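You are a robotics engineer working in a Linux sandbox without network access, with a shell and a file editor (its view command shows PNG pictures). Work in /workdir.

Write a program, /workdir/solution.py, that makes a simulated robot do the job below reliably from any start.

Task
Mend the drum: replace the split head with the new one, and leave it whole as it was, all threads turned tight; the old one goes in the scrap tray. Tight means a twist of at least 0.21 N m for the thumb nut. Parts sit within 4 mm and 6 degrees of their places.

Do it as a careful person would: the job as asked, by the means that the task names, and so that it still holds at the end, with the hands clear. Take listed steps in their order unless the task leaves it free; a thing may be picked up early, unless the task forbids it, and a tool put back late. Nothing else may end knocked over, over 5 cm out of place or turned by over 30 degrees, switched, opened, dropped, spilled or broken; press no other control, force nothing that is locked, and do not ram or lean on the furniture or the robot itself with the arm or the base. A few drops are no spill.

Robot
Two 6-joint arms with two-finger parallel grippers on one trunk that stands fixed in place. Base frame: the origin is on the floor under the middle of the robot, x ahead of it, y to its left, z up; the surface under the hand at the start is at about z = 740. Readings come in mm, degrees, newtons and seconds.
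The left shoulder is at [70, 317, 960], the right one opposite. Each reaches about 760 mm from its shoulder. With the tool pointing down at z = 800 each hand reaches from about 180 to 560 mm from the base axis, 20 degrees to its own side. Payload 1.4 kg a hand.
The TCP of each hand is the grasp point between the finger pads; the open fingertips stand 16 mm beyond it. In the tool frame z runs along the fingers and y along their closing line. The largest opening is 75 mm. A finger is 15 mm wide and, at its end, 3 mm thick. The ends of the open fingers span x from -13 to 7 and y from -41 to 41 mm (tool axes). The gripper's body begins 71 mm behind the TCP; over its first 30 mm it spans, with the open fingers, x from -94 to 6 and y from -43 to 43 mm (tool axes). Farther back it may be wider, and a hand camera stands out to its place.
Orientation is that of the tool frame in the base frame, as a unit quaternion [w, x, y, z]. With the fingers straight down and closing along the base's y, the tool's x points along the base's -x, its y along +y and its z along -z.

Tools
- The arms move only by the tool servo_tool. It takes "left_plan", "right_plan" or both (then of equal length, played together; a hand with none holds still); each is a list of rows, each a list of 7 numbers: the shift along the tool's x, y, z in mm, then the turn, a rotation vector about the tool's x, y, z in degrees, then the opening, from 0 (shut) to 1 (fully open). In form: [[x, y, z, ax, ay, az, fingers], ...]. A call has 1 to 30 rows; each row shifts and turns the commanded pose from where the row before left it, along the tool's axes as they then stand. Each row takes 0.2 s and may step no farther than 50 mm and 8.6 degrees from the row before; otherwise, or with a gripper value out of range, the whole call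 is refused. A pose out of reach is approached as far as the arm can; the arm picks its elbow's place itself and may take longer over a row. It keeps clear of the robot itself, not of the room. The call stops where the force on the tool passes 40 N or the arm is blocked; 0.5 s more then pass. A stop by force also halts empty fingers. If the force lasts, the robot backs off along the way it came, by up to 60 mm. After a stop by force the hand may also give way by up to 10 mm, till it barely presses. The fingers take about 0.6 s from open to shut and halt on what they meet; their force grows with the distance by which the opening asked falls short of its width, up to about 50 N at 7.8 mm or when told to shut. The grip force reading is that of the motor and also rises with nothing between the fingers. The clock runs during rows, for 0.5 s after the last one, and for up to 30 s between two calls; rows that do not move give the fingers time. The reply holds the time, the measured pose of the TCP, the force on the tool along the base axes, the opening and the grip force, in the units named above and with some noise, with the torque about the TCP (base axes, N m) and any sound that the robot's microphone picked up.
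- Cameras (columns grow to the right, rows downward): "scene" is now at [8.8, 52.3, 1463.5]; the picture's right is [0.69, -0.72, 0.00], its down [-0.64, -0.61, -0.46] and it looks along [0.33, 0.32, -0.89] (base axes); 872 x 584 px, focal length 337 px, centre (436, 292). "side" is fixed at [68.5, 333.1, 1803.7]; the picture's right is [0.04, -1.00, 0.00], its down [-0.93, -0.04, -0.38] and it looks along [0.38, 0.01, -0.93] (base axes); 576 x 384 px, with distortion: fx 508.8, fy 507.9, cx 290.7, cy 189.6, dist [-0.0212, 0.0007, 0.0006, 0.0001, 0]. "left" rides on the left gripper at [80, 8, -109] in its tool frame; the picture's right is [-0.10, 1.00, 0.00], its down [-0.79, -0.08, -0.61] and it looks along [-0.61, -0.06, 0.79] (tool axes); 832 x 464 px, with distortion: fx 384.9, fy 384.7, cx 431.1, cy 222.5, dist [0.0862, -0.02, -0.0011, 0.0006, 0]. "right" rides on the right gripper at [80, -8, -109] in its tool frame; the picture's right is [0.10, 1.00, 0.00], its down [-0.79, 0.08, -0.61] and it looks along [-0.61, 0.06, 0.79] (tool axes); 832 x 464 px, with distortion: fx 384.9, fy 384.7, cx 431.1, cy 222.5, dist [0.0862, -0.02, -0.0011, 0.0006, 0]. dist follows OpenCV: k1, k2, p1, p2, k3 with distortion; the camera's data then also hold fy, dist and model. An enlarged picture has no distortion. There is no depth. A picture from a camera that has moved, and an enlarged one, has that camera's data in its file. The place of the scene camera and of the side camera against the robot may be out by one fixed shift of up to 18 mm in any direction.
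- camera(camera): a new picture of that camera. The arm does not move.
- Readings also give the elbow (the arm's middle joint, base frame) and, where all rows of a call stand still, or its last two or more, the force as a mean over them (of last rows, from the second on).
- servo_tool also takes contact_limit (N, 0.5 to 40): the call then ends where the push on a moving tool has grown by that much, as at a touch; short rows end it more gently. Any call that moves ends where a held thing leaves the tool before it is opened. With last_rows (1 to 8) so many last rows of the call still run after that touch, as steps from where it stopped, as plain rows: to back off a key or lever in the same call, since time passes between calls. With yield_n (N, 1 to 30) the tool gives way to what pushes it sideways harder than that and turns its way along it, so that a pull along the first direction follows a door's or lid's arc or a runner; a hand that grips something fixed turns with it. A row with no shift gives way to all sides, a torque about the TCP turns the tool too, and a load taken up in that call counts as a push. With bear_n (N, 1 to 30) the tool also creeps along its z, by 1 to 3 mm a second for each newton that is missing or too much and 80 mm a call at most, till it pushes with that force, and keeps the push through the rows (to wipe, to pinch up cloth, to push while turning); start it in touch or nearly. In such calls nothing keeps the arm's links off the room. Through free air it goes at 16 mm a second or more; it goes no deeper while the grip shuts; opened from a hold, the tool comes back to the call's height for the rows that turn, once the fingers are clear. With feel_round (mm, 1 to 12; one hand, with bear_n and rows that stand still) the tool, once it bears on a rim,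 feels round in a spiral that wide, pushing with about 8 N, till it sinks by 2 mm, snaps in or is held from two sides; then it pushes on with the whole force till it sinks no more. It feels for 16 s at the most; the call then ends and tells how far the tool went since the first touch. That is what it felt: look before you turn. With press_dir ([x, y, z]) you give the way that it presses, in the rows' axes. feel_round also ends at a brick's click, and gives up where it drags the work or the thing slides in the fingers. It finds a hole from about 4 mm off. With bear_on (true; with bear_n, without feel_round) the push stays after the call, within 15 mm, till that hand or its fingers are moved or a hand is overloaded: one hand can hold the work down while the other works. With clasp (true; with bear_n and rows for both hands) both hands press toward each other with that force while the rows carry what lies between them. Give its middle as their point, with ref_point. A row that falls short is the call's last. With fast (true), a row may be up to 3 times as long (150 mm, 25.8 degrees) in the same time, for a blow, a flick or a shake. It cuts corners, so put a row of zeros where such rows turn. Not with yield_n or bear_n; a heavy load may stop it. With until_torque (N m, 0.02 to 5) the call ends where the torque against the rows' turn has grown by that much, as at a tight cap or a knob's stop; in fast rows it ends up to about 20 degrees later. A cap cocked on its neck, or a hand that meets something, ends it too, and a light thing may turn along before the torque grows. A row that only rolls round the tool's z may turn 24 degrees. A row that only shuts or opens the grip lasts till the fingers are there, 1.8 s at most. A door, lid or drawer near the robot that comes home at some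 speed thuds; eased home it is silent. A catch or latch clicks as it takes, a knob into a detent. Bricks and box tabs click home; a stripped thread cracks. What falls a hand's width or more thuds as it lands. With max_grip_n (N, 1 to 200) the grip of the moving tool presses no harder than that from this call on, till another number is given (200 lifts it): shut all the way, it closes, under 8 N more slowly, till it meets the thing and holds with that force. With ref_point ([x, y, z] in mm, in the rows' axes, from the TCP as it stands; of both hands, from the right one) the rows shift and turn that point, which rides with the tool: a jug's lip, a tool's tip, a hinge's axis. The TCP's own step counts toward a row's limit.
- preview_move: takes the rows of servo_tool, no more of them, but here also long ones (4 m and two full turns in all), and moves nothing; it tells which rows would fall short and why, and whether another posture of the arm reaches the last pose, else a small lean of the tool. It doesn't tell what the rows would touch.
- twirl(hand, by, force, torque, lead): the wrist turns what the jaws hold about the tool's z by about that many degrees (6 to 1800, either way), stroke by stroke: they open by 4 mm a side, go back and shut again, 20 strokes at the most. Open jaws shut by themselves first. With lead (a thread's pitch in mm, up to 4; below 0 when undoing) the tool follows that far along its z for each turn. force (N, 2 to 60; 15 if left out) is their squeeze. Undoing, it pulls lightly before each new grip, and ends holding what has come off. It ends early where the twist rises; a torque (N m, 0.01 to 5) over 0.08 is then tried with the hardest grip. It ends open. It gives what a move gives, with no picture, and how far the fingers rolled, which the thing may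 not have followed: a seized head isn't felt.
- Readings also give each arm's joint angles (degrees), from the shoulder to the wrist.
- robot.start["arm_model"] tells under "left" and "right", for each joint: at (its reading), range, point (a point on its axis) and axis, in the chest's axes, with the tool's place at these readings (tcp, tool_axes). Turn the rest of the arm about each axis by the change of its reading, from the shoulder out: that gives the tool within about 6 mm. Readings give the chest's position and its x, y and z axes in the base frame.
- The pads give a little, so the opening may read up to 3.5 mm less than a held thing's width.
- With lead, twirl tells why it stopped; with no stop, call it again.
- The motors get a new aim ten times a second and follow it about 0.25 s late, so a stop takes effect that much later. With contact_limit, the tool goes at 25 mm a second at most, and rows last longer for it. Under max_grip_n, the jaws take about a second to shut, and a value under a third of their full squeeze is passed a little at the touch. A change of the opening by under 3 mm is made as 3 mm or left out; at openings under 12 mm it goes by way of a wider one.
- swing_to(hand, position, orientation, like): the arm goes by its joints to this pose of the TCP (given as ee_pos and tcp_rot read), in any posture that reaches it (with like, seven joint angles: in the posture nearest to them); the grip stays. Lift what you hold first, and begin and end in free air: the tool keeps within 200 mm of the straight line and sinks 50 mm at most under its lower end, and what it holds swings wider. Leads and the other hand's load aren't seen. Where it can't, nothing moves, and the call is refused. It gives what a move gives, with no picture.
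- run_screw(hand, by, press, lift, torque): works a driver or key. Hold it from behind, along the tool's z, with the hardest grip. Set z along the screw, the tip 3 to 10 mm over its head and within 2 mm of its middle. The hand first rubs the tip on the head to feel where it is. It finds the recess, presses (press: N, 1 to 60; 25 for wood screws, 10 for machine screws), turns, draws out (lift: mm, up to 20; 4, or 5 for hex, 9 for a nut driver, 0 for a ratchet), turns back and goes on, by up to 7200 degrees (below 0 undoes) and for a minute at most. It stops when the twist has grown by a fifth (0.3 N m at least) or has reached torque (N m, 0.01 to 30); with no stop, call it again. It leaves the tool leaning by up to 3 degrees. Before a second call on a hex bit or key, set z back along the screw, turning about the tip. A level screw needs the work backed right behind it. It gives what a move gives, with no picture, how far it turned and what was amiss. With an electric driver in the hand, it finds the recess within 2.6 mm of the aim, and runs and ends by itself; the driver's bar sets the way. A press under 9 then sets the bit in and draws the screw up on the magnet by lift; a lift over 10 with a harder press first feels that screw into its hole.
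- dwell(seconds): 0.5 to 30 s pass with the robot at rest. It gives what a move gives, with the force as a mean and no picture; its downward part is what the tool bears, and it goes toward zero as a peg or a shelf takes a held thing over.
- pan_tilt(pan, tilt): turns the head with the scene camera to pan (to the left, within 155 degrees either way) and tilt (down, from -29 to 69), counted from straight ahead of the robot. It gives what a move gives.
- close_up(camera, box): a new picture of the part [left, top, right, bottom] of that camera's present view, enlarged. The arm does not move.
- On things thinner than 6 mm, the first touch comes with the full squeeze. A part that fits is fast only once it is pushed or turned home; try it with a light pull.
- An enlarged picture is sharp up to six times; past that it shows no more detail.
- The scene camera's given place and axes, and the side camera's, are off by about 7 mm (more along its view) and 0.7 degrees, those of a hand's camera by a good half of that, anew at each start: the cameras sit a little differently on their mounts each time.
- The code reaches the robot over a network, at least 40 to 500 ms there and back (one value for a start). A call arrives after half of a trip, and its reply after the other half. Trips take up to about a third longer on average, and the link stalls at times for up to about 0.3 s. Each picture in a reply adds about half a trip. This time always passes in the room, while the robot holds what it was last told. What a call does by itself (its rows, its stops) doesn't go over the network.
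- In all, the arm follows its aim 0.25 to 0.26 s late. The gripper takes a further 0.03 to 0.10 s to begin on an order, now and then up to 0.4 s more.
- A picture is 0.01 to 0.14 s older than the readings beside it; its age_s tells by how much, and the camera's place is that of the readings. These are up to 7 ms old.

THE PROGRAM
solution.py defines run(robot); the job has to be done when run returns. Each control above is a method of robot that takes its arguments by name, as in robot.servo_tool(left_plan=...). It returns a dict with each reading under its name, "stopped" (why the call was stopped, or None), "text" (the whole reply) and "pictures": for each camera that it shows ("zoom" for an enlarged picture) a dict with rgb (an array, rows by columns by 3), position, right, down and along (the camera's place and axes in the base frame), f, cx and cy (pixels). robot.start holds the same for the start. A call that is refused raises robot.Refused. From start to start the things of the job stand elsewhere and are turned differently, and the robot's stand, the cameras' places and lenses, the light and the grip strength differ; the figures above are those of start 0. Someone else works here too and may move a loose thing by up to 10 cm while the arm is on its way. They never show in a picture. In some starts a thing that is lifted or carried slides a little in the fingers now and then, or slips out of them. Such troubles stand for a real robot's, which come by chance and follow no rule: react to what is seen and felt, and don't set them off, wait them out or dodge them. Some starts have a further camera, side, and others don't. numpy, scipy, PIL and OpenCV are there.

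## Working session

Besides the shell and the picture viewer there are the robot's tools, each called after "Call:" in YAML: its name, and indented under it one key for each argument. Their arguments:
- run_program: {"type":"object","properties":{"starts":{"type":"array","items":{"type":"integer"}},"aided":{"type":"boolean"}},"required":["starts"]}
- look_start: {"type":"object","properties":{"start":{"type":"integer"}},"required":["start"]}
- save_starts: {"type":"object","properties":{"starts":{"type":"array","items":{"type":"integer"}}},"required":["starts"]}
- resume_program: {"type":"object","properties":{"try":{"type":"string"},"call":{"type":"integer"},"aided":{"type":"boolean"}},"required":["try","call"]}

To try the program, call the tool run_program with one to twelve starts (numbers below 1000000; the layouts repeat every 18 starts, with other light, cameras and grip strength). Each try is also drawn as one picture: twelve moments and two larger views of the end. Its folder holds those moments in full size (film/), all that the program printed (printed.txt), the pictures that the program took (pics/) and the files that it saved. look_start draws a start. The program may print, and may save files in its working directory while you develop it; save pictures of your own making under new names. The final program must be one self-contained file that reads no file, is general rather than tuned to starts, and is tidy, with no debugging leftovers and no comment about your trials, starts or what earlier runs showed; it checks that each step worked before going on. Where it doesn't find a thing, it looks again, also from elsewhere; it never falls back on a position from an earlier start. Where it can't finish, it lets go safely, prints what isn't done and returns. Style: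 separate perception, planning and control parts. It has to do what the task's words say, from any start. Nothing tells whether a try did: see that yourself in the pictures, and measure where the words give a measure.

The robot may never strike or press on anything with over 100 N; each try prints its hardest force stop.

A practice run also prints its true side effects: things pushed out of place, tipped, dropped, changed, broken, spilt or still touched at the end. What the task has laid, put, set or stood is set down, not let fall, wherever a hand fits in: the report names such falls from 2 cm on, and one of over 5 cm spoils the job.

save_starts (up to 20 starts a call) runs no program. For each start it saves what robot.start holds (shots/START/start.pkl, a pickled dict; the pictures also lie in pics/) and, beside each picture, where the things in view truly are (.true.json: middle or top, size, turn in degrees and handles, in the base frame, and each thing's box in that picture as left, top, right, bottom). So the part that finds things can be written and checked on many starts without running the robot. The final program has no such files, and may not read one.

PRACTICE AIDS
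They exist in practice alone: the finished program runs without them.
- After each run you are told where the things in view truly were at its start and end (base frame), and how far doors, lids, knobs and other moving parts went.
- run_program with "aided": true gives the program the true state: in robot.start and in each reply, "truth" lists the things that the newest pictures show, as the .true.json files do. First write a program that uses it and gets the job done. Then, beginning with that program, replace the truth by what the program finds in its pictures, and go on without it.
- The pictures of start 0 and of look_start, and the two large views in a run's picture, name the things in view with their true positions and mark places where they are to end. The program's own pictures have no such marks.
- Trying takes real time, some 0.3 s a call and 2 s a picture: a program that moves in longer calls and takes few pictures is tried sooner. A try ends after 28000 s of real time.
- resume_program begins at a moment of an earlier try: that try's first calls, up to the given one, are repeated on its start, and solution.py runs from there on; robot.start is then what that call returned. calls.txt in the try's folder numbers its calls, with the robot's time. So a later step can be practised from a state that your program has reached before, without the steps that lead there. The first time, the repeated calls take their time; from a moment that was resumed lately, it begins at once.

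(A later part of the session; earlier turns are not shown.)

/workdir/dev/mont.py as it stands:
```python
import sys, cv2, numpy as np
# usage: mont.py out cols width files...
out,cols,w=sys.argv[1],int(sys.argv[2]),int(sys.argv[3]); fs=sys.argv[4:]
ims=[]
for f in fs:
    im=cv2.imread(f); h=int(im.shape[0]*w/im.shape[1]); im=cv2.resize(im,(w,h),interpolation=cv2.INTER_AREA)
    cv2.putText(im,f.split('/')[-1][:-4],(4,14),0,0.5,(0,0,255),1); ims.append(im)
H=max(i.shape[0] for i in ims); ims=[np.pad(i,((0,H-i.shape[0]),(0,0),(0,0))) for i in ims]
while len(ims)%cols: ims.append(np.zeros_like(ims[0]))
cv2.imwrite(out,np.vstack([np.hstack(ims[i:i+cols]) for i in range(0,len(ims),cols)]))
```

View /workdir/view/a.png

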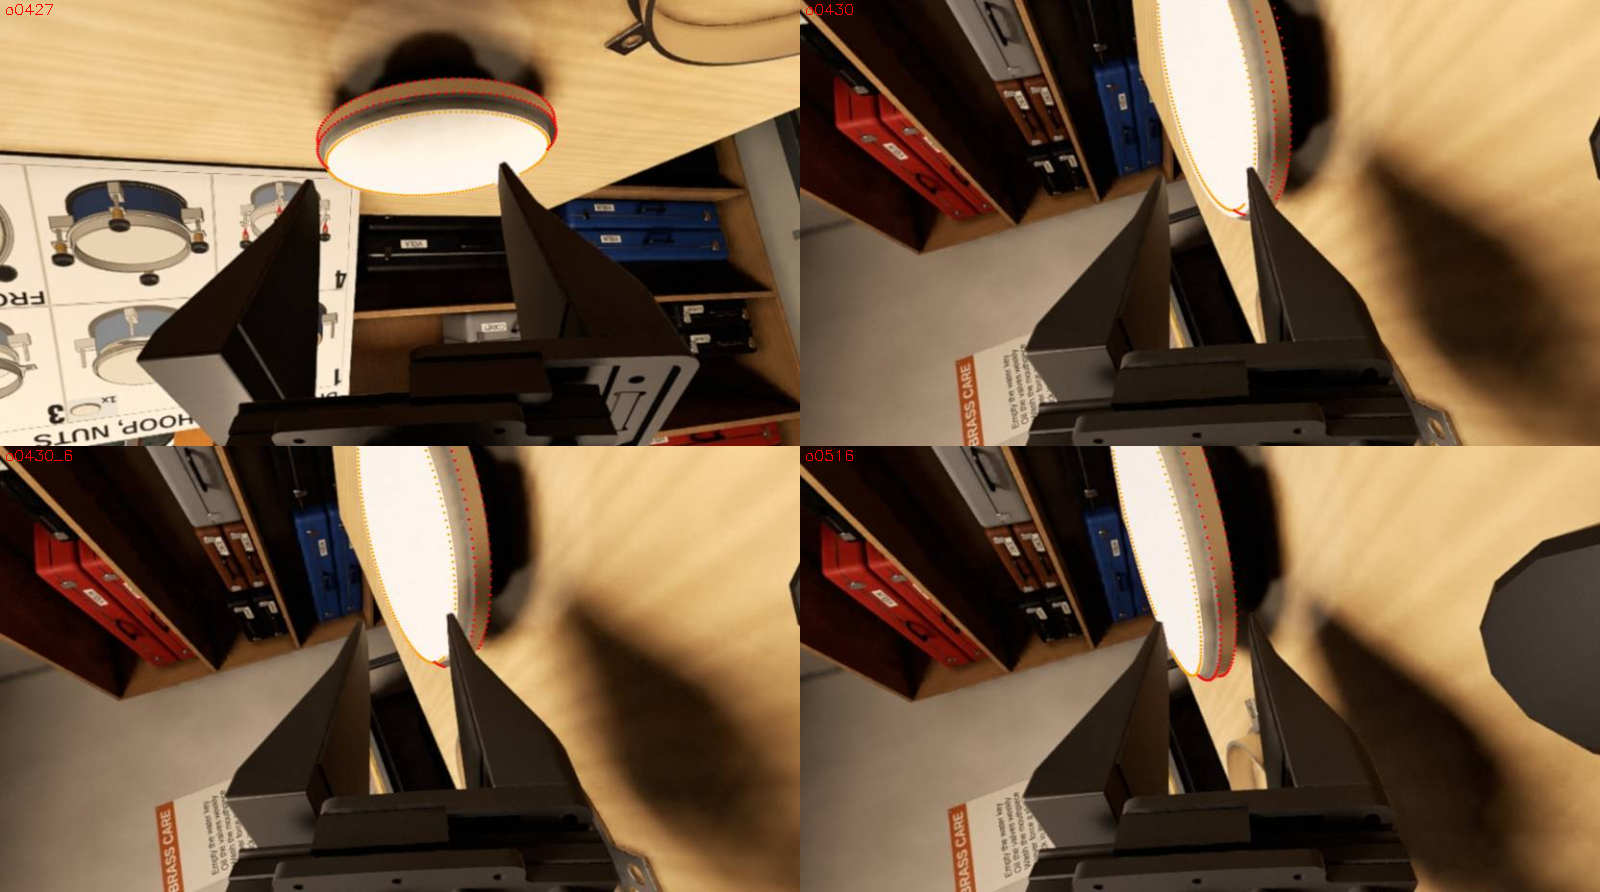

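```bash
cd /workdir && awk '/CHECKPOINT 5/,/CHECKPOINT 6/' runs/025_start67/notes.txt | grep "HOVER\|DOWN\|MISHAP\|sight\|hoop take\|held" | cut -c1-215 | head -90
```

```text
  hoop take [(-3, 'l'), (2, 'l'), (3, 'l')]
 held hoop # 512 sup 0.48 n 109 moved [-3.6 -0.2 -1.9 -0.3 -0.5 -1.9] tilt 0.8 w 3.2 est [523.4 192.7 791.5] true [521, 190, 790] -158 1
 held hoop # 516 sup 0.59 n 110 moved [-0.   0.  -0.1 -0.   0.1 -0.1] tilt 1.8 w 3.2 est [415.   10.8 856. ] true [412, 12, 856] -128 2
 sight hoop # 517 sup 0.61 n 319 moved [ 1.   0.  -0.   0.2 -0.1 -0.4] rel [ -6.8   5.6 103.9] yaw -0.5 tilt 2.0 true [412, 12, 856] -128 2 true [419, 7, 783] -131 0
 sight hoop # 519 sup 0.59 n 313 moved [-0.7 -0.3  0.3 -0.3  0.3 -0.2] rel [-3.8  3.8 87.1] yaw -0.1 tilt 1.3 true [415, 10, 840] -128 1 true [419, 7, 783] -131 0
HOVER 0 [ 4.06  3.33 88.85  4.3   3.56 88.48  4.09  3.82 85.37  3.85  3.58 85.73] miss [4.84 3.91] 0.1
 sight hoop # 522 sup 0.59 n 312 moved [ 0.5  0.1  0.1  0.1 -0.   0. ] rel [ 0.4  1.1 87.9] yaw -0.2 tilt 1.5 true [419, 8, 841] -128 2 true [419, 7, 783] -131 0
HOVER 1 [ 1.06 -0.84 90.12  1.44 -0.46 89.48  1.11 -0.06 85.75  0.73 -0.44 86.4 ] miss [ 0.59 -0.52] -0.2
 sight hoop # 525 sup 0.57 n 304 moved [-0.4 -0.2  0.2  0.1  0.2  0.3] rel [ 3.7 -2.9 85.9] yaw 0.1 tilt 0.8 true [422, 4, 839] -128 1 true [419, 7, 783] -131 0
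DOWN 1 [-3.19 -3.3  85.03 -3.34 -3.45 84.7  -3.18 -3.6  86.73 -3.02 -3.44 87.06] [3.3 0.2 8.9]
 sight hoop # 528 sup 0.59 n 312 moved [ 0.1  0.3 -0.1 -0.  -0.  -0.1] rel [-0.8  0.9 88. ] yaw 0.1 tilt 1.5 true [418, 7, 841] -127 2 true [419, 7, 783] -131 0
HOVER 2 [ 0.94  0.93 90.28  0.77  0.76 89.1   0.99  0.59 85.65  1.16  0.77 86.82] miss [0.92 0.46] 0.2
 sight hoop # 531 sup 0.57 n 303 moved [0.1 0.1 0.  0.1 0.1 0.1] rel [ 2.3 -2.9 85.9] yaw 0.1 tilt 0.6 true [421, 4, 839] -128 0 true [419, 7, 783] -131 0
DOWN 2 [-3.08 -1.82 85.36 -3.31 -2.06 85.04 -3.07 -2.28 86.39 -2.84 -2.05 86.71] [ 2.5 -0.4  7.8]
 sight hoop # 534 sup 0.60 n 309 moved [-0.2  0.   0.   0.  -0.  -0. ] rel [-0.5 -0.1 87.7] yaw -0.3 tilt 1.3 true [419, 6, 840] -128 1 true [419, 7, 783] -131 0
HOVER 3 [-0.11 -0.   89.54  0.38  0.48 89.   -0.07  0.99 85.77 -0.56  0.5  86.31] miss [0.11 0.48] -0.3
 sight hoop # 537 sup 0.57 n 303 moved [-0.  -0.2  0.3 -0.2  0.1 -0.5] rel [ 2.5 -3.3 85.7] yaw -0.7 tilt 0.6 true [421, 3, 839] -128 0 true [419, 7, 783] -131 0
DOWN 3 [-3.47 -3.52 85.2  -2.18 -2.24 84.92 -3.45 -0.94 86.25 -4.75 -2.22 86.53] [ 3.6 -1.1  8.7]
 sight hoop # 540 sup 0.61 n 307 moved [ 0.1  0.4 -0.1  0.3 -0.1  0.3] rel [-0.9 -0.1 88.3] yaw 0.2 tilt 1.6 true [418, 6, 841] -127 2 true [419, 7, 783] -131 0
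HOVER 4 [-0.1   1.27 90.59 -0.44  0.93 89.77 -0.04  0.6  85.95  0.3   0.95 86.78] miss [-0.09  0.51] -0.1
 sight hoop # 543 sup 0.56 n 307 moved [-0.6  0.1  0.2 -0.1  0.2 -0.2] rel [ 2.6 -3.9 85.7] yaw -0.1 tilt 0.6 true [421, 3, 839] -128 0 true [419, 7, 783] -131 0
DOWN 4 [-4.03 -2.57 85.15 -3.78 -2.33 84.82 -4.02 -2.07 86.3  -4.27 -2.32 86.63] [ 2.7 -0.3  8.4]
 sight hoop # 546 sup 0.60 n 310 moved [ 0.3  0.3 -0.1  0.1 -0.   0.1] rel [ 0.4 -0.3 87.9] yaw 0.1 tilt 1.4 true [420, 6, 840] -127 1 true [419, 7, 783] -131 0
HOVER 5 [-0.33 -0.27 89.93 -0.49 -0.43 89.16 -0.29 -0.58 85.77 -0.13 -0.41 86.54] miss [-0.52 -0.73] 0.0
 sight hoop # 549 sup 0.57 n 302 moved [ 0.2 -0.7  0.3 -0.1  0.2 -0.1] rel [ 3.4 -3.6 85.5] yaw -0.0 tilt 0.4 true [422, 3, 839] -127 0 true [419, 7, 783] -131 0
DOWN 5 [-3.84 -3.18 85.13 -3.76 -3.1  84.93 -3.84 -3.02 85.84 -3.92 -3.1  86.04] [ 3.9 -1.1  9.1]
 sight hoop # 552 sup 0.59 n 311 moved [ 0.3  0.2 -0.1  0.1 -0.2  0.3] rel [-0.1  0.6 88.3] yaw 0.3 tilt 1.7 true [419, 7, 841] -127 2 true [419, 7, 783] -131 0
HOVER 6 [ 0.6   0.58 90.78  0.03  0.   90.05  0.67 -0.55 85.86  1.25  0.03 86.59] miss [ 0.38 -0.23] 0.0
 sight hoop # 555 sup 0.56 n 305 moved [ 0.2 -0.3  0.  -0.2 -0.3 -0. ] rel [ 3.7 -4.5 86. ] yaw 0.2 tilt 0.5 true [422, 2, 839] -127 0 true [419, 7, 783] -131 0
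DOWN 6 [-4.75 -2.92 85.47 -5.18 -3.35 85.25 -4.75 -3.77 86.51 -4.32 -3.34 86.73] [ 2.9 -0.8  8.5]
 sight hoop # 558 sup 0.60 n 315 moved [ 0.1  0.3 -0.2  0.2 -0.  -0.1] rel [-2.3 -1.3 88.8] yaw -0.1 tilt 1.8 true [417, 5, 841] -127 2 true [419, 7, 783] -131 0
HOVER 7 [-1.2   2.15 90.67 -1.03  2.33 91.43 -1.17  2.57 86.99 -1.35  2.39 86.24] miss [-1.21  1.98] 0.0
 sight hoop # 561 sup 0.60 n 320 moved [-2.2  1.4 -0.2 -0.2 -0.  -0. ] rel [ 1.4  2.1 88.1] yaw 0.6 tilt 1.6 true [421, 8, 841] -127 2 true [419, 7, 783] -131 0
HOVER 8 [ 1.92 -0.41 90.64  0.82 -1.53 89.4   1.99 -2.63 85.64  3.1  -1.5  86.88] miss [ 4.21 -2.94] 0.7
 sight hoop # 564 sup 0.60 n 328 moved [ 0.4 -0.2 -0.1  0.  -0.1 -0. ] rel [-0.8  0.5 88.2] yaw -0.2 tilt 1.8 true [419, 7, 841] -128 2 true [419, 7, 783] -131 0
HOVER 9 [ 0.57  0.53 90.24  0.8   0.77 90.54  0.61  1.06 86.18  0.37  0.82 85.89] miss [0.23 1.02] -0.1
 sight hoop # 567 sup 0.57 n 305 moved [ 1.8 -1.4  0.3 -0.1  0.   0. ] rel [ 3.3 -2.6 85.8] yaw -0.4 tilt 0.3 true [422, 4, 839] -128 0 true [419, 7, 783] -131 0
DOWN 9 [-2.86 -3.85 85.49 -2.16 -3.15 85.39 -2.86 -2.44 86.02 -3.56 -3.14 86.11] [3.4 0.6 8.1]
 sight hoop # 570 sup 0.60 n 319 moved [-0.1  0.5 -0.1 -0.1 -0.1  0.2] rel [-2.9 -1.8 88.7] yaw 0.1 tilt 1.9 true [417, 4, 841] -127 2 true [419, 7, 783] -131 0
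HOVER 10 [-1.61  3.22 90.73 -1.87  2.96 91.32 -1.57  2.78 86.67 -1.31  3.03 86.08] miss [-1.42  2.57] -0.1
 sight hoop # 573 sup 0.60 n 334 moved [-1.6  1.3 -0.3  0.1 -0.1 -0.2] rel [-0.4 -0.8 88.7] yaw -0.2 tilt 1.9 true [419, 6, 841] -128 2 true [419, 7, 783] -131 0
HOVER 11 [-0.8   0.17 90.67 -0.56  0.41 91.18 -0.76  0.72 86.66 -1.01  0.48 86.15] miss [ 0.84 -0.88] 0.0
 sight hoop # 576 sup 0.56 n 319 moved [ 1.8 -1.9  0.4 -0.8 -0.4  0. ] rel [ 3.5 -4.1 85.7] yaw -0.4 tilt 0.5 true [422, 3, 839] -128 0 true [419, 7, 783] -131 0
DOWN 11 [-4.3  -3.85 85.21 -3.64 -3.2  85.13 -4.29 -2.55 86.24 -4.94 -3.19 86.33] [ 2.6 -0.2  8.9]
MISHAP # 577 put_on < fit_hoop | the hoop does not go over the rods
 held hoop # 584 sup 0.57 n 108 moved [ 0.2 -0.1 -0.2 -0.3  0.1 -0. ] tilt 1.9 w 3.2 est [416.9  10.  852.7] true [413, 9, 853] -127 2
 sight hoop # 585 sup 0.58 n 335 moved [-1.2  1.4 -0.3 -0.1 -0.1 -0.3] rel [ -6.1   2.5 100.4] yaw -0.2 tilt 2.0 true [413, 9, 853] -127 2 true [419, 7, 783] -131 0
 sight hoop # 587 sup 0.59 n 336 moved [-0.7  0.1  0.  -0.2  0.2  0.2] rel [-1.1  2.9 86.6] yaw 0.3 tilt 0.8 true [418, 9, 839] -127 1 true [419, 7, 783] -131 0
HOVER 0 [ 2.93  1.45 87.78  2.38  0.9  87.54  2.95  0.36 85.49  3.49  0.91 85.73] miss [3.62 0.81] 0.1
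 sight hoop # 590 sup 0.58 n 328 moved [ 2.4 -1.6  0.1  0.  -0.   0.3] rel [-2.5  2.8 87.3] yaw -0.2 tilt 1.2 true [417, 9, 840] -128 1 true [419, 7, 783] -131 0
HOVER 1 [ 2.95  2.   88.78  3.28  2.33 88.82  2.97  2.68 85.92  2.65  2.35 85.87] miss [0.62 4.01] -0.5
 sight hoop # 593 sup 0.60 n 331 moved [-0.   0.  -0.   0.1 -0.1  0. ] rel [-0.6 -0.  87.9] yaw 0.3 tilt 1.4 true [419, 6, 841] -127 2 true [419, 7, 783] -131 0
HOVER 2 [ 0.01  1.15 89.51 -0.56  0.58 89.73  0.04  0.04 86.2   0.61  0.62 85.99] miss [0.03 0.55] 0.3
 sight hoop # 596 sup 0.57 n 322 moved [-0.4 -0.3  0.2 -0.2 -0.   0.1] rel [ 3.4 -2.7 85.5] yaw 0.4 tilt 0.5 true [422, 4, 839] -127 0 true [419, 7, 783] -131 0
DOWN 2 [-2.95 -2.57 85.03 -3.58 -3.21 84.73 -2.94 -3.84 85.99 -2.31 -3.2  86.29] [ 1.6 -0.8  7.9]
 sight hoop # 599 sup 0.59 n 338 moved [-1.6  1.9 -0.4  0.2 -0.2 -0.4] rel [-0.7  0.4 88. ] yaw -0.2 tilt 1.4 true [419, 7, 841] -127 2 true [419, 7, 783] -131 0
HOVER 3 [ 0.43  0.39 89.47  0.71  0.66 90.09  0.46  0.98 86.61  0.18  0.71 85.98] miss [ 2.05 -1.2 ] 0.2
 sight hoop # 602 sup 0.57 n 330 moved [ 1.6 -2.2  0.7 -0.7  0.6  0.1] rel [ 4.7 -1.5 84.7] yaw -0.1 tilt 1.8 true [423, 5, 838] -127 2 true [419, 7, 783] -131 0
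DOWN 3 [-1.89 -4.8  81.58 -1.62 -4.58 84.22 -1.79 -4.34 87.82 -2.05 -4.57 85.18] [2.9 1.5 6.4]
 sight hoop # 605 sup 0.60 n 334 moved [-0.2  0.8 -0.3  0.5 -0.4  0.6] rel [-1.2 -2.7 88.5] yaw 0.3 tilt 1.9 true [418, 4, 841] -127 2 true [419, 7, 783] -131 0
HOVER 4 [-2.61  1.94 90.23 -3.17  1.38 91.23 -2.58  0.89 86.77 -2.02  1.46 85.77] miss [-2.37  0.64] -0.3
 sight hoop # 608 sup 0.59 n 340 moved [-1.5  1.6 -0.3  0.1 -0.2 -0.4] rel [-1.1  1.  88.2] yaw -0.1 tilt 1.7 true [418, 7, 841] -128 2 true [419, 7, 783] -131 0
HOVER 5 [ 1.07  0.8  89.84  1.31  1.03 90.58  1.1   1.31 86.59  0.87  1.08 85.85] miss [ 2.67 -0.59] 0.3
 sight hoop # 611 sup 0.56 n 333 moved [ 1.6 -2.4  0.7 -0.7  0.7  0.1] rel [ 4.5 -1.6 84.5] yaw -0.1 tilt 1.7 true [423, 5, 838] -128 2 true [419, 7, 783] -131 0
DOWN 5 [-1.93 -4.65 81.59 -1.65 -4.41 84.02 -1.84 -4.16 87.5  -2.12 -4.4  85.07] [2.4 1.5 6.2]
 sight hoop # 614 sup 0.60 n 335 moved [ 0.   0.7 -0.5  0.6 -0.6  0.2] rel [-0.9 -1.7 89.4] yaw -0.1 tilt 2.3 true [419, 5, 842] -128 2 true [419, 7, 783] -131 0
HOVER 6 [-1.65  0.85 91.44 -1.5   0.99 92.68 -1.61  1.24 87.3  -1.75  1.1  86.05] miss [-1.67  0.33] -0.3
 sight hoop # 617 sup 0.63 n 326 moved [ 0.1  0.2  1.1 -0.3 -0.5  3.2] rel [ 2.2 -4.8 86.3] yaw 3.0 tilt 0.3 true [421, 2, 839] -128 0 true [419, 7, 783] -131 0
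DOWN 6 [ -5.04   3.4   86.04 -10.11  -1.96  85.83  -4.76  -7.03  86.46   0.31  -1.68  86.68] [ 3.7 -1.5  7.8]
 sight hoop # 620 sup 0.67 n 345 moved [-1.2  1.5 -0.5  0.3 -0.2 -0.2] rel [-0.7  1.5 87.7] yaw 0.1 tilt 1.8 true [419, 8, 840] -131 2 true [419, 7, 783] -131 0
HOVER 7 [ 1.5   0.72 89.79  1.38  0.59 90.14  1.54  0.53 85.64  1.67  0.65 85.3 ] miss [ 2.78 -0.92] 0.3
 sight hoop # 623 sup 0.65 n 337 moved [ 1.4 -1.1  0.  -0.  -0.1  0.3] rel [ 1.1 -0.6 71. ] yaw -0.0 tilt 0.8 true [421, 6, 823] -131 1 true [419, 7, 783] -131 0
DOWN 7 [-0.66 -1.16 71.46 -0.6  -1.1  72.4  -0.66 -1.03 70.63 -0.72 -1.08 69.7 ] [1.6 0.6 1.6]
```

```bash
cd /workdir && python3 dev/mont.py view/a.png 2 800 runs/025_start67/o0512h.jpg runs/025_start67/o0516h.jpg runs/025_start67/o0546s.jpg runs/025_start67/o0620s.jpg; awk '/CHECKPOINT 2/,/CHECKPOINT 6/' runs/025_start67/notes.txt | grep "look hoop\|held hoop" | cut -c1-200 | head; cat src/10_edges.py | sed -n 120,300p
```

```text
 held hoop # 432 sup 0.54 n 129 moved [-2.7 -0.1 -0.7 -0.3 -0.8 -1.1] tilt 2.2 w 3.0 est [417.5  12.4 864.5] true [414, 13, 864] -129 2
 held hoop # 435 sup 0.50 n 129 moved [-0.5 -0.  -0.1 -0.1  0.2 -0.2] tilt 1.4 w 3.0 est [518.  189.2 771.4] true [515, 187, 770] -163 1
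 look hoop l 0.4 # 439 sup 0.55 n 268 sur 3 d [ 0.9 -1.2  0.8  2. ] est [519.1 189. ] 60.2 true [516, 186, 752] -163 0
 look hoop l 0.4 # 508 sup 0.57 n 242 sur 3 d [-1.1 -1.  -0.4 -0.1] est [519.4 189.1] 62.2 true [516, 186, 752] -163 0
 held hoop # 512 sup 0.48 n 109 moved [-3.6 -0.2 -1.9 -0.3 -0.5 -1.9] tilt 0.8 w 3.2 est [523.4 192.7 791.5] true [521, 190, 790] -158 1
 held hoop # 516 sup 0.59 n 110 moved [-0.   0.  -0.1 -0.   0.1 -0.1] tilt 1.8 w 3.2 est [415.   10.8 856. ] true [412, 12, 856] -128 2
 held hoop # 584 sup 0.57 n 108 moved [ 0.2 -0.1 -0.2 -0.3  0.1 -0. ] tilt 1.9 w 3.2 est [416.9  10.  852.7] true [413, 9, 853] -127 2

def outline(profile, eye, step=2.0, dark=0, tag=0, ends=(True, True)):
    """Silhouette of a convex turned body, given as (radius, height) from the bottom up; dark=1: darker inside."""
    profile = np.array(profile, float)
    d = np.diff(profile, axis=0)
    normals = np.vstack([[0, -1], np.column_stack([d[:, 1], -d[:, 0]]), [0, 1]])
    rows = [np.zeros((0, 10))]
    for i, (r, z) in enumerate(profile):
        if (i > 0 or ends[0]) and (i < len(profile) - 1 or ends[1]):
            c = circle(r, z, step, tag=tag)
            away = c[:, :2] @ eye[:2] / r - r
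            facing = [n[0] * away + n[1] * (eye[2] - z) > 0 for n in normals[i:i + 2]]
            rows.append(c[facing[0] != facing[1]])
    for (r0, z0), (r1, z1), n in zip(profile[:-1], profile[1:], normals[1:-1]):
        cos = (r0 - n[1] * (eye[2] - z0) / n[0]) / max(np.hypot(*eye[:2]), 1e-6)
        if abs(cos) < 1:
            for way in (-1, 1):
                u = direction(heading(eye) + way * np.degrees(np.arccos(cos)))
                rows.append(polyline([r0 * u + z0 * UP, r1 * u + z1 * UP], step, tag=tag))
    rows = np.vstack(rows)
    rows[:, 6:9] = dark * (profile[:, 1].mean() * UP - rows[:, :3]) / 10
    return rows


def behind_cylinder(P, eye, r, z0, z1, hollow=False):
    d = eye - P
    a = np.maximum((d[:, :2] ** 2).sum(1), 1e-9)
    b = (P[:, :2] * d[:, :2]).sum(1) / a
    disc = b * b - ((P[:, :2] ** 2).sum(1) - r * r) / a
    root = np.sqrt(np.maximum(disc, 0))
    t0, t1 = -b - root, -b + root
    dz = np.where(np.abs(d[:, 2]) < 1e-6, 1e-6, d[:, 2])
    s0, s1 = (z0 - P[:, 2]) / dz, (z1 - P[:, 2]) / dz
    s0, s1 = np.maximum(np.minimum(s0, s1), 0), np.minimum(np.maximum(s0, s1), 1)
    if hollow:
        return (disc > 0) & (((t0 > s0) & (t0 < s1)) | ((t1 > s0) & (t1 < s1)))
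    return (disc > 0) & (np.maximum(t0, s0) < np.minimum(t1, s1))


def behind_box(P, eye, lo, hi):
    d = np.where(np.abs(eye - P) < 1e-6, 1e-6, eye - P)
    s0, s1 = (lo - P) / d, (hi - P) / d
    return np.maximum(np.minimum(s0, s1).max(1), 0) < np.minimum(np.maximum(s0, s1).min(1), 1)


def visible_edges(pic, shape, T, others=()):
    """Unhidden edge samples of a shape at T; others are (shape, pose) in the way, all in the camera's frame."""
    eye = inv(T)[:3, 3]
    rows = shape.edges(eye)
    P = apply(T, rows[:, :3])
    rows = rows[pic.free(pic.project(P)) & (P[:, 2] > 25)]
    rows = rows[~shape.hides(rows[:, :3], eye)]
    for other, at in others:
        rows = rows[~other.hides(apply(inv(at) @ T, rows[:, :3]), inv(at)[:3, 3])]
    P = apply(T, rows[:, :3])
    px = pic.project(P)
    tangent = pic.project(P + 0.1 * rows[:, 3:6] @ T[:3, :3].T) - px
    normal = tangent[:, ::-1] * [1, -1] / np.maximum(np.linalg.norm(tangent, axis=1, keepdims=True), 1e-9)
    toward_dark = ((pic.project(P + 0.1 * rows[:, 6:9] @ T[:3, :3].T) - px) * normal).sum(1)
    normal[toward_dark > 0] *= -1
    return rows, px, normal, rows[:, 6:9].any(1)


def match_edges(pic, px, normal, signed, reach):
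    """For each sample the offset of the likeliest edge along its normal, and a weight from 0 to 1."""
    g = pic.edge_profile(px, normal, signed, reach + 1)
    left, mid, right = g[:, :-2], g[:, 1:-1], g[:, 2:]
    steps = np.arange(-reach, reach + 1)
    strength = np.where((mid >= left) & (mid > right) & (mid > 0.012), mid / (mid + 0.04), 0)
    best = np.argmax(strength * np.exp(-(steps / (0.9 * reach)) ** 2), axis=1)
    i = np.arange(len(px))
    a, b, c = left[i, best], mid[i, best], right[i, best]
    return steps[best] + np.clip(0.5 * (a - c) / np.minimum(a - 2 * b + c, -1e-9), -0.5, 0.5), strength[i, best]


def edge_jacobian(pic, T, points, px, normal):
    P = apply(T, points)
    grad = np.column_stack([((pic.project(P + 0.05 * axis) - px) * normal).sum(1) / 0.05 for axis in T[:3, :3].T])
    return np.hstack([grad, np.cross(points, grad) * np.pi / 180])


class Fit:
    """A fitted pose with its information matrix and how well each edge sample was matched."""

    def __init__(self, T, info=None, tags=(), hits=(), surprise=0.0):
        self.T, self.surprise = T, surprise
        self.info = np.zeros((6, 6)) if info is None else info
        self.tags, self.hits = np.asarray(tags), np.asarray(hits)
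        self.count, self.found = len(self.hits), float(self.hits.sum())
        self.support = self.found / max(self.count, 1)
        self.merit = self.found / (self.count + 15) * np.exp(-surprise / 400)
        self.evidence = (self.found - 0.2 * self.count) * np.exp(-surprise / 400)

    def holds(self, least):
        """Whether enough of the shape's edges were found, and near enough to where they were expected."""
        return self.support > least and self.found > 12 and self.surprise < 40


def refine(pic, shape, T, prior, prior_info, reaches, others=()):
    """Robust Gauss-Newton fit of a pose to the picture's edges, held by a prior."""
    for reach in reaches:
        rows, px, normal, signed = visible_edges(pic, shape, T, others)
        if len(rows) < 8:
            return Fit(T)
        offset, strength = match_edges(pic, px, normal, signed, reach)
        J = edge_jacobian(pic, T, rows[:, :3], px, normal)
        x, off = np.zeros(6), untwist(inv(prior) @ T)
        scale = max(0.8, reach / 4)
        for widen in (2.0, 1.4, 1.0, 1.0):
            w = strength / (1 + ((offset - J @ x) / (scale * widen)) ** 2) ** 2 / (1.5 * scale) ** 2
            info = J.T @ (J * w[:, None])
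            x = np.linalg.solve(info + prior_info, J.T @ (w * offset) - prior_info @ off)
        T = T @ twist(x)
    hits = strength * np.exp(-((offset - J @ x) / 1.5) ** 2)
    return Fit(T, info, rows[:, 9], hits, (off + x) @ prior_info @ (off + x))


def best_shifts(pic, shape, T, radius, cell, others):
    """(score, samples, pose) for the two shifts of the shape's picture, within radius pixels, that match best."""
    rows, px, normal, signed = visible_edges(pic, shape, T, others)
    if len(rows) < 8:
        return []
    n = int(radius / cell) + 1
    maps = np.pad(pic.edge_maps(cell), ((0, 0), (n + 1, n + 1), (n + 1, n + 1)))
    way = np.rint(np.arctan2(normal[:, 1], normal[:, 0]) * 8 / np.pi).astype(int) % 16
    score = np.zeros((2 * n + 1, 2 * n + 1), np.float32)
    for (u, v), k, one_way in zip(np.rint(px / cell).astype(int) + 1, way, signed):
        window = np.s_[v:v + 2 * n + 1, u:u + 2 * n + 1]
        score += maps[k][window] if one_way else 0.6 * np.maximum(maps[k][window], maps[k - 8][window])
    peaks = np.argwhere(score >= cv2.dilate(score, np.ones((5, 5), np.uint8)))
    peaks = peaks[np.argsort(-score[peaks[:, 0], peaks[:, 1]])[:2]]
    middle, distance = px.mean(0), np.linalg.norm(apply(T, rows[:, :3].mean(0)))
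    out = []
    for v, u in peaks:
        a, b = (unit(r) for r in pic.rays([middle, middle + cell * np.array([u - n, v - n])]))
        out.append((score[v, u], len(rows), shift(*(distance * (b - a))) @ T))
    return out


def locate(pic, shape, guess, cov, others=()):
    """The pose of a shape in the camera's frame, searched as widely as the guess's covariance asks for."""
    prior_info = np.linalg.inv(cov)
    rows, px, normal, _ = visible_edges(pic, shape, guess, others)
    if len(rows) < 8:
        return Fit(guess)
    J = edge_jacobian(pic, guess, rows[:, :3], px, normal)
    spread = np.sqrt(np.percentile(((J @ cov) * J).sum(1), 90))
    fits = [refine(pic, shape, guess, guess, prior_info, reaches, others) for reaches in ((10, 7, 5, 3, 3), (4, 3, 3))]
    if spread > 3:
        rng = np.random.default_rng(0)
        draws = rng.multivariate_normal(np.zeros(6), cov, int(np.clip(spread, 6, 30)))
        cell = int(np.clip(spread / 3, 2, 5))
        starts = []
        for x in [np.zeros(6), *draws]:
            starts += best_shifts(pic, shape, guess @ twist(x), min(3 * spread, 150), cell, others)
        starts.sort(key=lambda start: -start[0] / (start[1] + 15))
        reaches = (12, 9, 6, 4, 3, 3) if cell > 3 else (6, 4, 3, 3)
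        fits += [refine(pic, shape, T, guess, prior_info, reaches, others) for _, _, T in starts[:6]]
    best = max(fits, key=lambda fit: fit.evidence)
    if cov[5, 5] > 20:
        moved, most = guess @ shift(*(inv(guess) @ best.T)[:2, 3]), min(np.sqrt(cov[5, 5]) // 2, 8)
        fits += [refine(pic, shape, moved @ turn(z=5 * k), guess, prior_info, (10, 7, 5, 3), others)
                 for k in np.arange(-most, most + 1)]
        best = max(fits, key=lambda fit: fit.evidence)
    return refine(pic, shape, best.T, guess, prior_info, (4, 3, 3), others)


def locate_held(pic, shape, guess, sigma, others=()):
    """Like locate, for a thing that has mostly stayed as it was but may have slid or turned by much more,
    except in the ways with a sigma under 1, in which it is held."""
    best, sigma = None, np.array(sigma)
    for scale in (0.35, 1.0, 3.0):
        fit = locate(pic, shape, guess, np.diag(np.square(sigma * np.where(sigma < 1, min(scale, 1), scale))), others)
        if best is None or fit.evidence > best.evidence + 0.25 * abs(best.evidence):
            best = fit
        if scale >= 1 and best.support > 0.4:
            break
    return best
```

View /workdir/view/a.png

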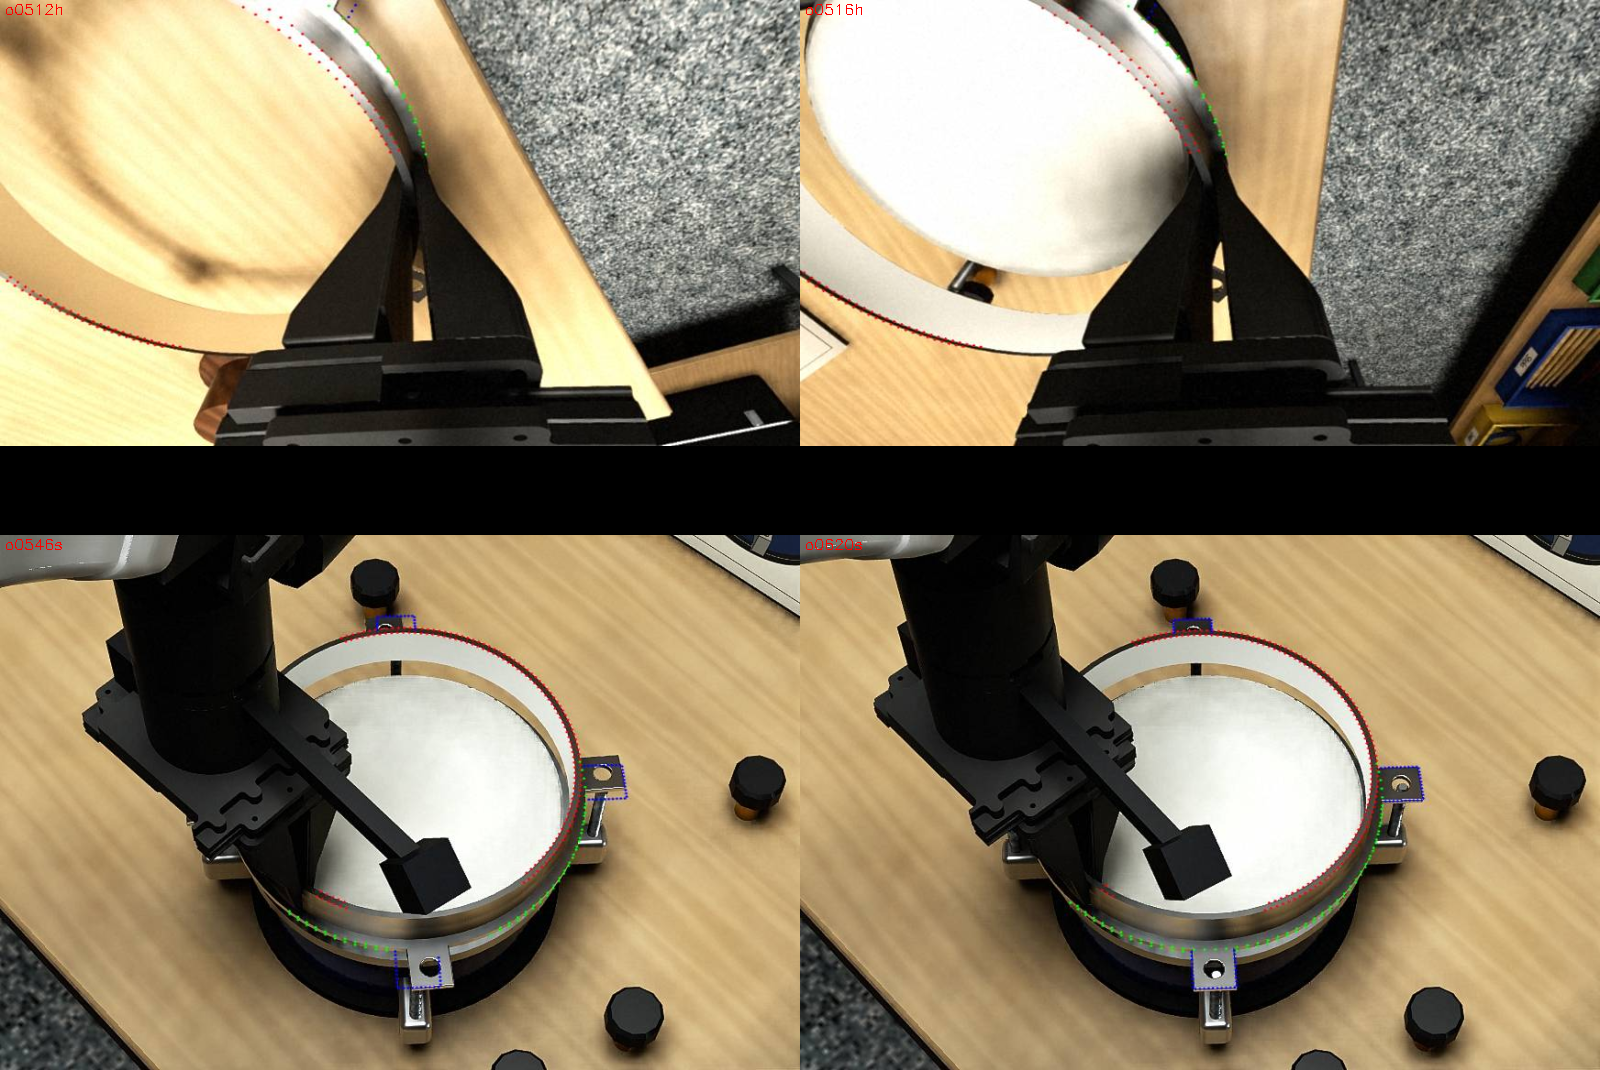

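```bash
cd /workdir && cat dev/pics.py dev/pic.py | head -50; ls runs/025_start67/pics | head -5; ls runs/025_start67/pics | wc -l; sed -n 1,119p src/10_edges.py
```

```text
# offline access to the pictures of a run by call number
exec(open('/workdir/dev/off.py').read())
import functools
@functools.lru_cache(None)
def runlog(R):
    L=pickle.load(open(R+'/log.pkl','rb'))
    nums=sorted({int(os.path.basename(f).split('_')[0]) for f in glob.glob(R+'/pics/*.png')})
    calls=[i for i,(n,kw,r) in enumerate(L) if r.get('pictures')]
    if len(nums)==len(calls)-1: calls=calls[1:]
    return L,dict(zip(calls,nums))
def data_of(R,c):
    L,m=runlog(R); name,d=next(iter(L[c][2]['pictures'].items()))
    return dict(d,rgb=cv2.imread(glob.glob(R+'/pics/%03d_*.png'%m[c])[0])[...,::-1].copy())
def truth_at(R,c):
    L,_=runlog(R); t=L[c][2].get('truth'); return t['things'] if isinstance(t,dict) else t
def smaller(d,k):
    d=dict(d); d['rgb']=cv2.resize(d['rgb'],None,fx=1/k,fy=1/k,interpolation=cv2.INTER_AREA)
    for key in ('f','cx','cy'): d[key]/=k
    return d
def draw(pic,shape,T,others=(),img=None,col=None):
    if img is None: img=np.ascontiguousarray(pic.rgb[...,::-1]).copy()
    rows,px,n,s=visible_edges(pic,shape,T,others)
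    cols=[(0,0,255),(0,255,0),(255,0,0),(255,0,255),(255,255,0),(0,160,255)]
    for r,p in zip(rows,px): cv2.circle(img,tuple(np.rint(p*16).astype(int)),14,col or cols[int(r[9])%6],-1,cv2.LINE_AA,4)
    return img
# montage of the program's pictures at given call numbers: pic.py run out cols width calls...
import sys,glob,os,subprocess,pickle
R=sys.argv[1]; L=pickle.load(open(R+'/log.pkl','rb'))
files=sorted([f for f in glob.glob(R+'/pics/*.png')],key=lambda f:int(os.path.basename(f).split('_')[0]))
nums=sorted({int(os.path.basename(f).split('_')[0]) for f in files})
calls=[i for i,(n,kw,r) in enumerate(L) if r.get('pictures')]
if len(nums)==len(calls)-1: calls=calls[1:]
assert len(nums)==len(calls),(len(nums),len(calls))
out=[]
for c in sys.argv[5:]:
    k=min(range(len(calls)),key=lambda j:abs(calls[j]-int(c)))
    f=glob.glob(R+'/pics/%03d_*.png'%nums[k])[0]; g='/tmp/c%d.png'%calls[k]; subprocess.run(['cp',f,g]); out.append(g)
subprocess.run(['python3','dev/mont.py',sys.argv[2],sys.argv[3],sys.argv[4]]+out)
000_left.json
000_left.png
000_right.json
000_right.png
000_scene.json
686


# ======================================================================================
# Perception: fitting the edges of known shapes to a picture
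# ======================================================================================

class Picture:
    """One camera picture with its lens, prepared for edge searches."""

    def __init__(self, data):
        self.rgb = np.asarray(data["rgb"])
        self.h, self.w = self.rgb.shape[:2]
        self.f = np.array([data["f"], data.get("fy", data["f"])], float)
        self.c = np.array([data["cx"], data["cy"]], float) - 0.5
        self.dist = np.array(data.get("dist", np.zeros(5)), float)
        self.pose = pose(ortho(np.column_stack([data["right"], data["down"], data["along"]])), data["position"])
        self.tone = cv2.GaussianBlur(np.log(self.rgb.astype(np.float32) + 40), (0, 0), 0.8)
        self.blocked = np.zeros((self.h, self.w), np.uint8)
        self._maps = {}

    def project(self, P):
        z = np.maximum(P[..., 2], 1.0)
        x, y = np.clip(P[..., 0] / z, -9, 9), np.clip(P[..., 1] / z, -9, 9)
        k1, k2, p1, p2 = self.dist[:4]
        r2 = np.minimum(x * x + y * y, 2.0)
        k = 1 + k1 * r2 + k2 * r2 * r2
        u = x * k + 2 * p1 * x * y + p2 * (r2 + 2 * x * x)
        v = y * k + 2 * p2 * x * y + p1 * (r2 + 2 * y * y)
        return np.stack([u, v], -1) * self.f + self.c

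    def rays(self, px):
        K = np.array([[self.f[0], 0, self.c[0]], [0, self.f[1], self.c[1]], [0, 0, 1]])
        xy = cv2.undistortPoints(np.asarray(px, float).reshape(-1, 1, 2), K, self.dist)[:, 0]
        return np.column_stack([xy, np.ones(len(xy))])

    def block(self, points, grow=4):
        """Exclude the convex hull of camera-frame points from all searches."""
        hull = cv2.convexHull(np.rint(self.project(points)).astype(np.int32))
        cv2.fillConvexPoly(self.blocked, hull, 1)
        cv2.polylines(self.blocked, [hull], True, 1, 2 * int(grow * self.f[0] / 385) + 1)

    def block_balls(self, centres, radii):
        for centre, radius in zip(centres, radii):
            if centre[2] > 2 * radius:
                u, v = np.rint(self.project(centre))
                cv2.circle(self.blocked, (int(u), int(v)), int(self.f[0] * radius / centre[2]), 1, -1)

    def box_round(self, centre, radius):
        """The part of the picture to enlarge for a ball in the camera's frame."""
        half = np.clip(self.f[0] * radius / max(centre[2], 1), self.h / 11, self.h / 2 - 1)
        u, v = np.clip(self.project(centre), half, [self.w - half, self.h - half])
        return [int(u - half), int(v - half), int(u + half), int(v + half)]

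    def free(self, px, margin=3):
        ok = (px > margin).all(1) & (px[:, 0] < self.w - 1 - margin) & (px[:, 1] < self.h - 1 - margin)
        i = np.rint(px[ok]).astype(int)
        ok[ok] = self.blocked[i[:, 1], i[:, 0]] == 0
        return ok

    @staticmethod
    def sample(image, px):
        px = px.astype(np.float32)
        return cv2.remap(image, px[..., 0], px[..., 1], cv2.INTER_LINEAR, borderMode=cv2.BORDER_REPLICATE)

    def edge_profile(self, px, normal, signed, reach):
        """Edge strength at whole-pixel steps along each normal; signed edges must brighten along it."""
        steps = np.arange(-reach - 1, reach + 2)
        line = px[:, None] + steps[None, :, None] * normal[:, None]
        side = 1.5 * normal[:, None, ::-1] * [1, -1]
        tone = sum(self.sample(self.tone, line + k * side) for k in (-1, 0, 1)) / 3
        g = (tone[:, 2:] - tone[:, :-2]) / 2
        return np.where(signed[:, None], np.maximum(g.mean(-1), 0), np.sqrt((g * g).mean(-1)))

    def edge_maps(self, cell):
        """Coarse maps of edge strength, one for each of 16 directions, tolerant to shifts of one cell."""
        if cell not in self._maps:
            grey = cv2.GaussianBlur(self.tone.mean(-1), (0, 0), 0.7)
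            gx, gy = cv2.Sobel(grey, cv2.CV_32F, 1, 0) / 8, cv2.Sobel(grey, cv2.CV_32F, 0, 1) / 8
            size = np.hypot(gx, gy) + 1e-6
            strength = size / (size + 0.04) * (self.blocked == 0) * (size > 0.012)
            angle = np.arctan2(gy, gx) * np.float32(8 / np.pi)
            maps = []
            for k in range(16):
                m = strength * np.maximum(1.3 - np.abs(wrap(angle - k, 16)), 0).clip(0, 1)
                m = cv2.dilate(m.astype(np.float32), np.ones((cell | 1, cell | 1), np.uint8))
                maps.append(cv2.GaussianBlur(m, (0, 0), cell / 2)[::cell, ::cell])
            self._maps[cell] = np.array(maps)
        return self._maps[cell]


def edge_rows(P, tangent, dark=None, tag=0):
    """Edge samples as rows: point, tangent, direction of the darker side (zero if unknown), tag."""
    out = np.zeros((len(P), 10))
    out[:, :3], out[:, 3:6], out[:, 9] = P, tangent, tag
    if dark is not None:
        out[:, 6:9] = dark
    return out


def moved_rows(T, rows):
    R = T[:3, :3].T
    return np.hstack([apply(T, rows[:, :3]), rows[:, 3:6] @ R, rows[:, 6:9] @ R, rows[:, 9:]])


def circle(r, z, step=3.0, dark=None, tag=0):
    """Samples of a level circle; dark is the (radial, vertical) direction of its darker side."""
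    a = np.linspace(0, 2 * np.pi, max(8, int(2 * np.pi * r / step)), endpoint=False)
    out = np.column_stack([np.cos(a), np.sin(a), 0 * a])
    side = None if dark is None else dark[0] * out + dark[1] * UP
    return edge_rows(r * out + z * UP, np.column_stack([-out[:, 1], out[:, 0], 0 * a]), side, tag)


def polyline(points, step=2.0, dark=None, tag=0):
    points, rows = np.array(points, float), []
    for a, b in zip(points[:-1], points[1:]):
        n = max(1, int(np.linalg.norm(b - a) / step))
        rows.append(edge_rows(a + ((np.arange(n) + 0.5) / n)[:, None] * (b - a), unit(b - a), dark, tag))
    return np.vstack(rows)
```

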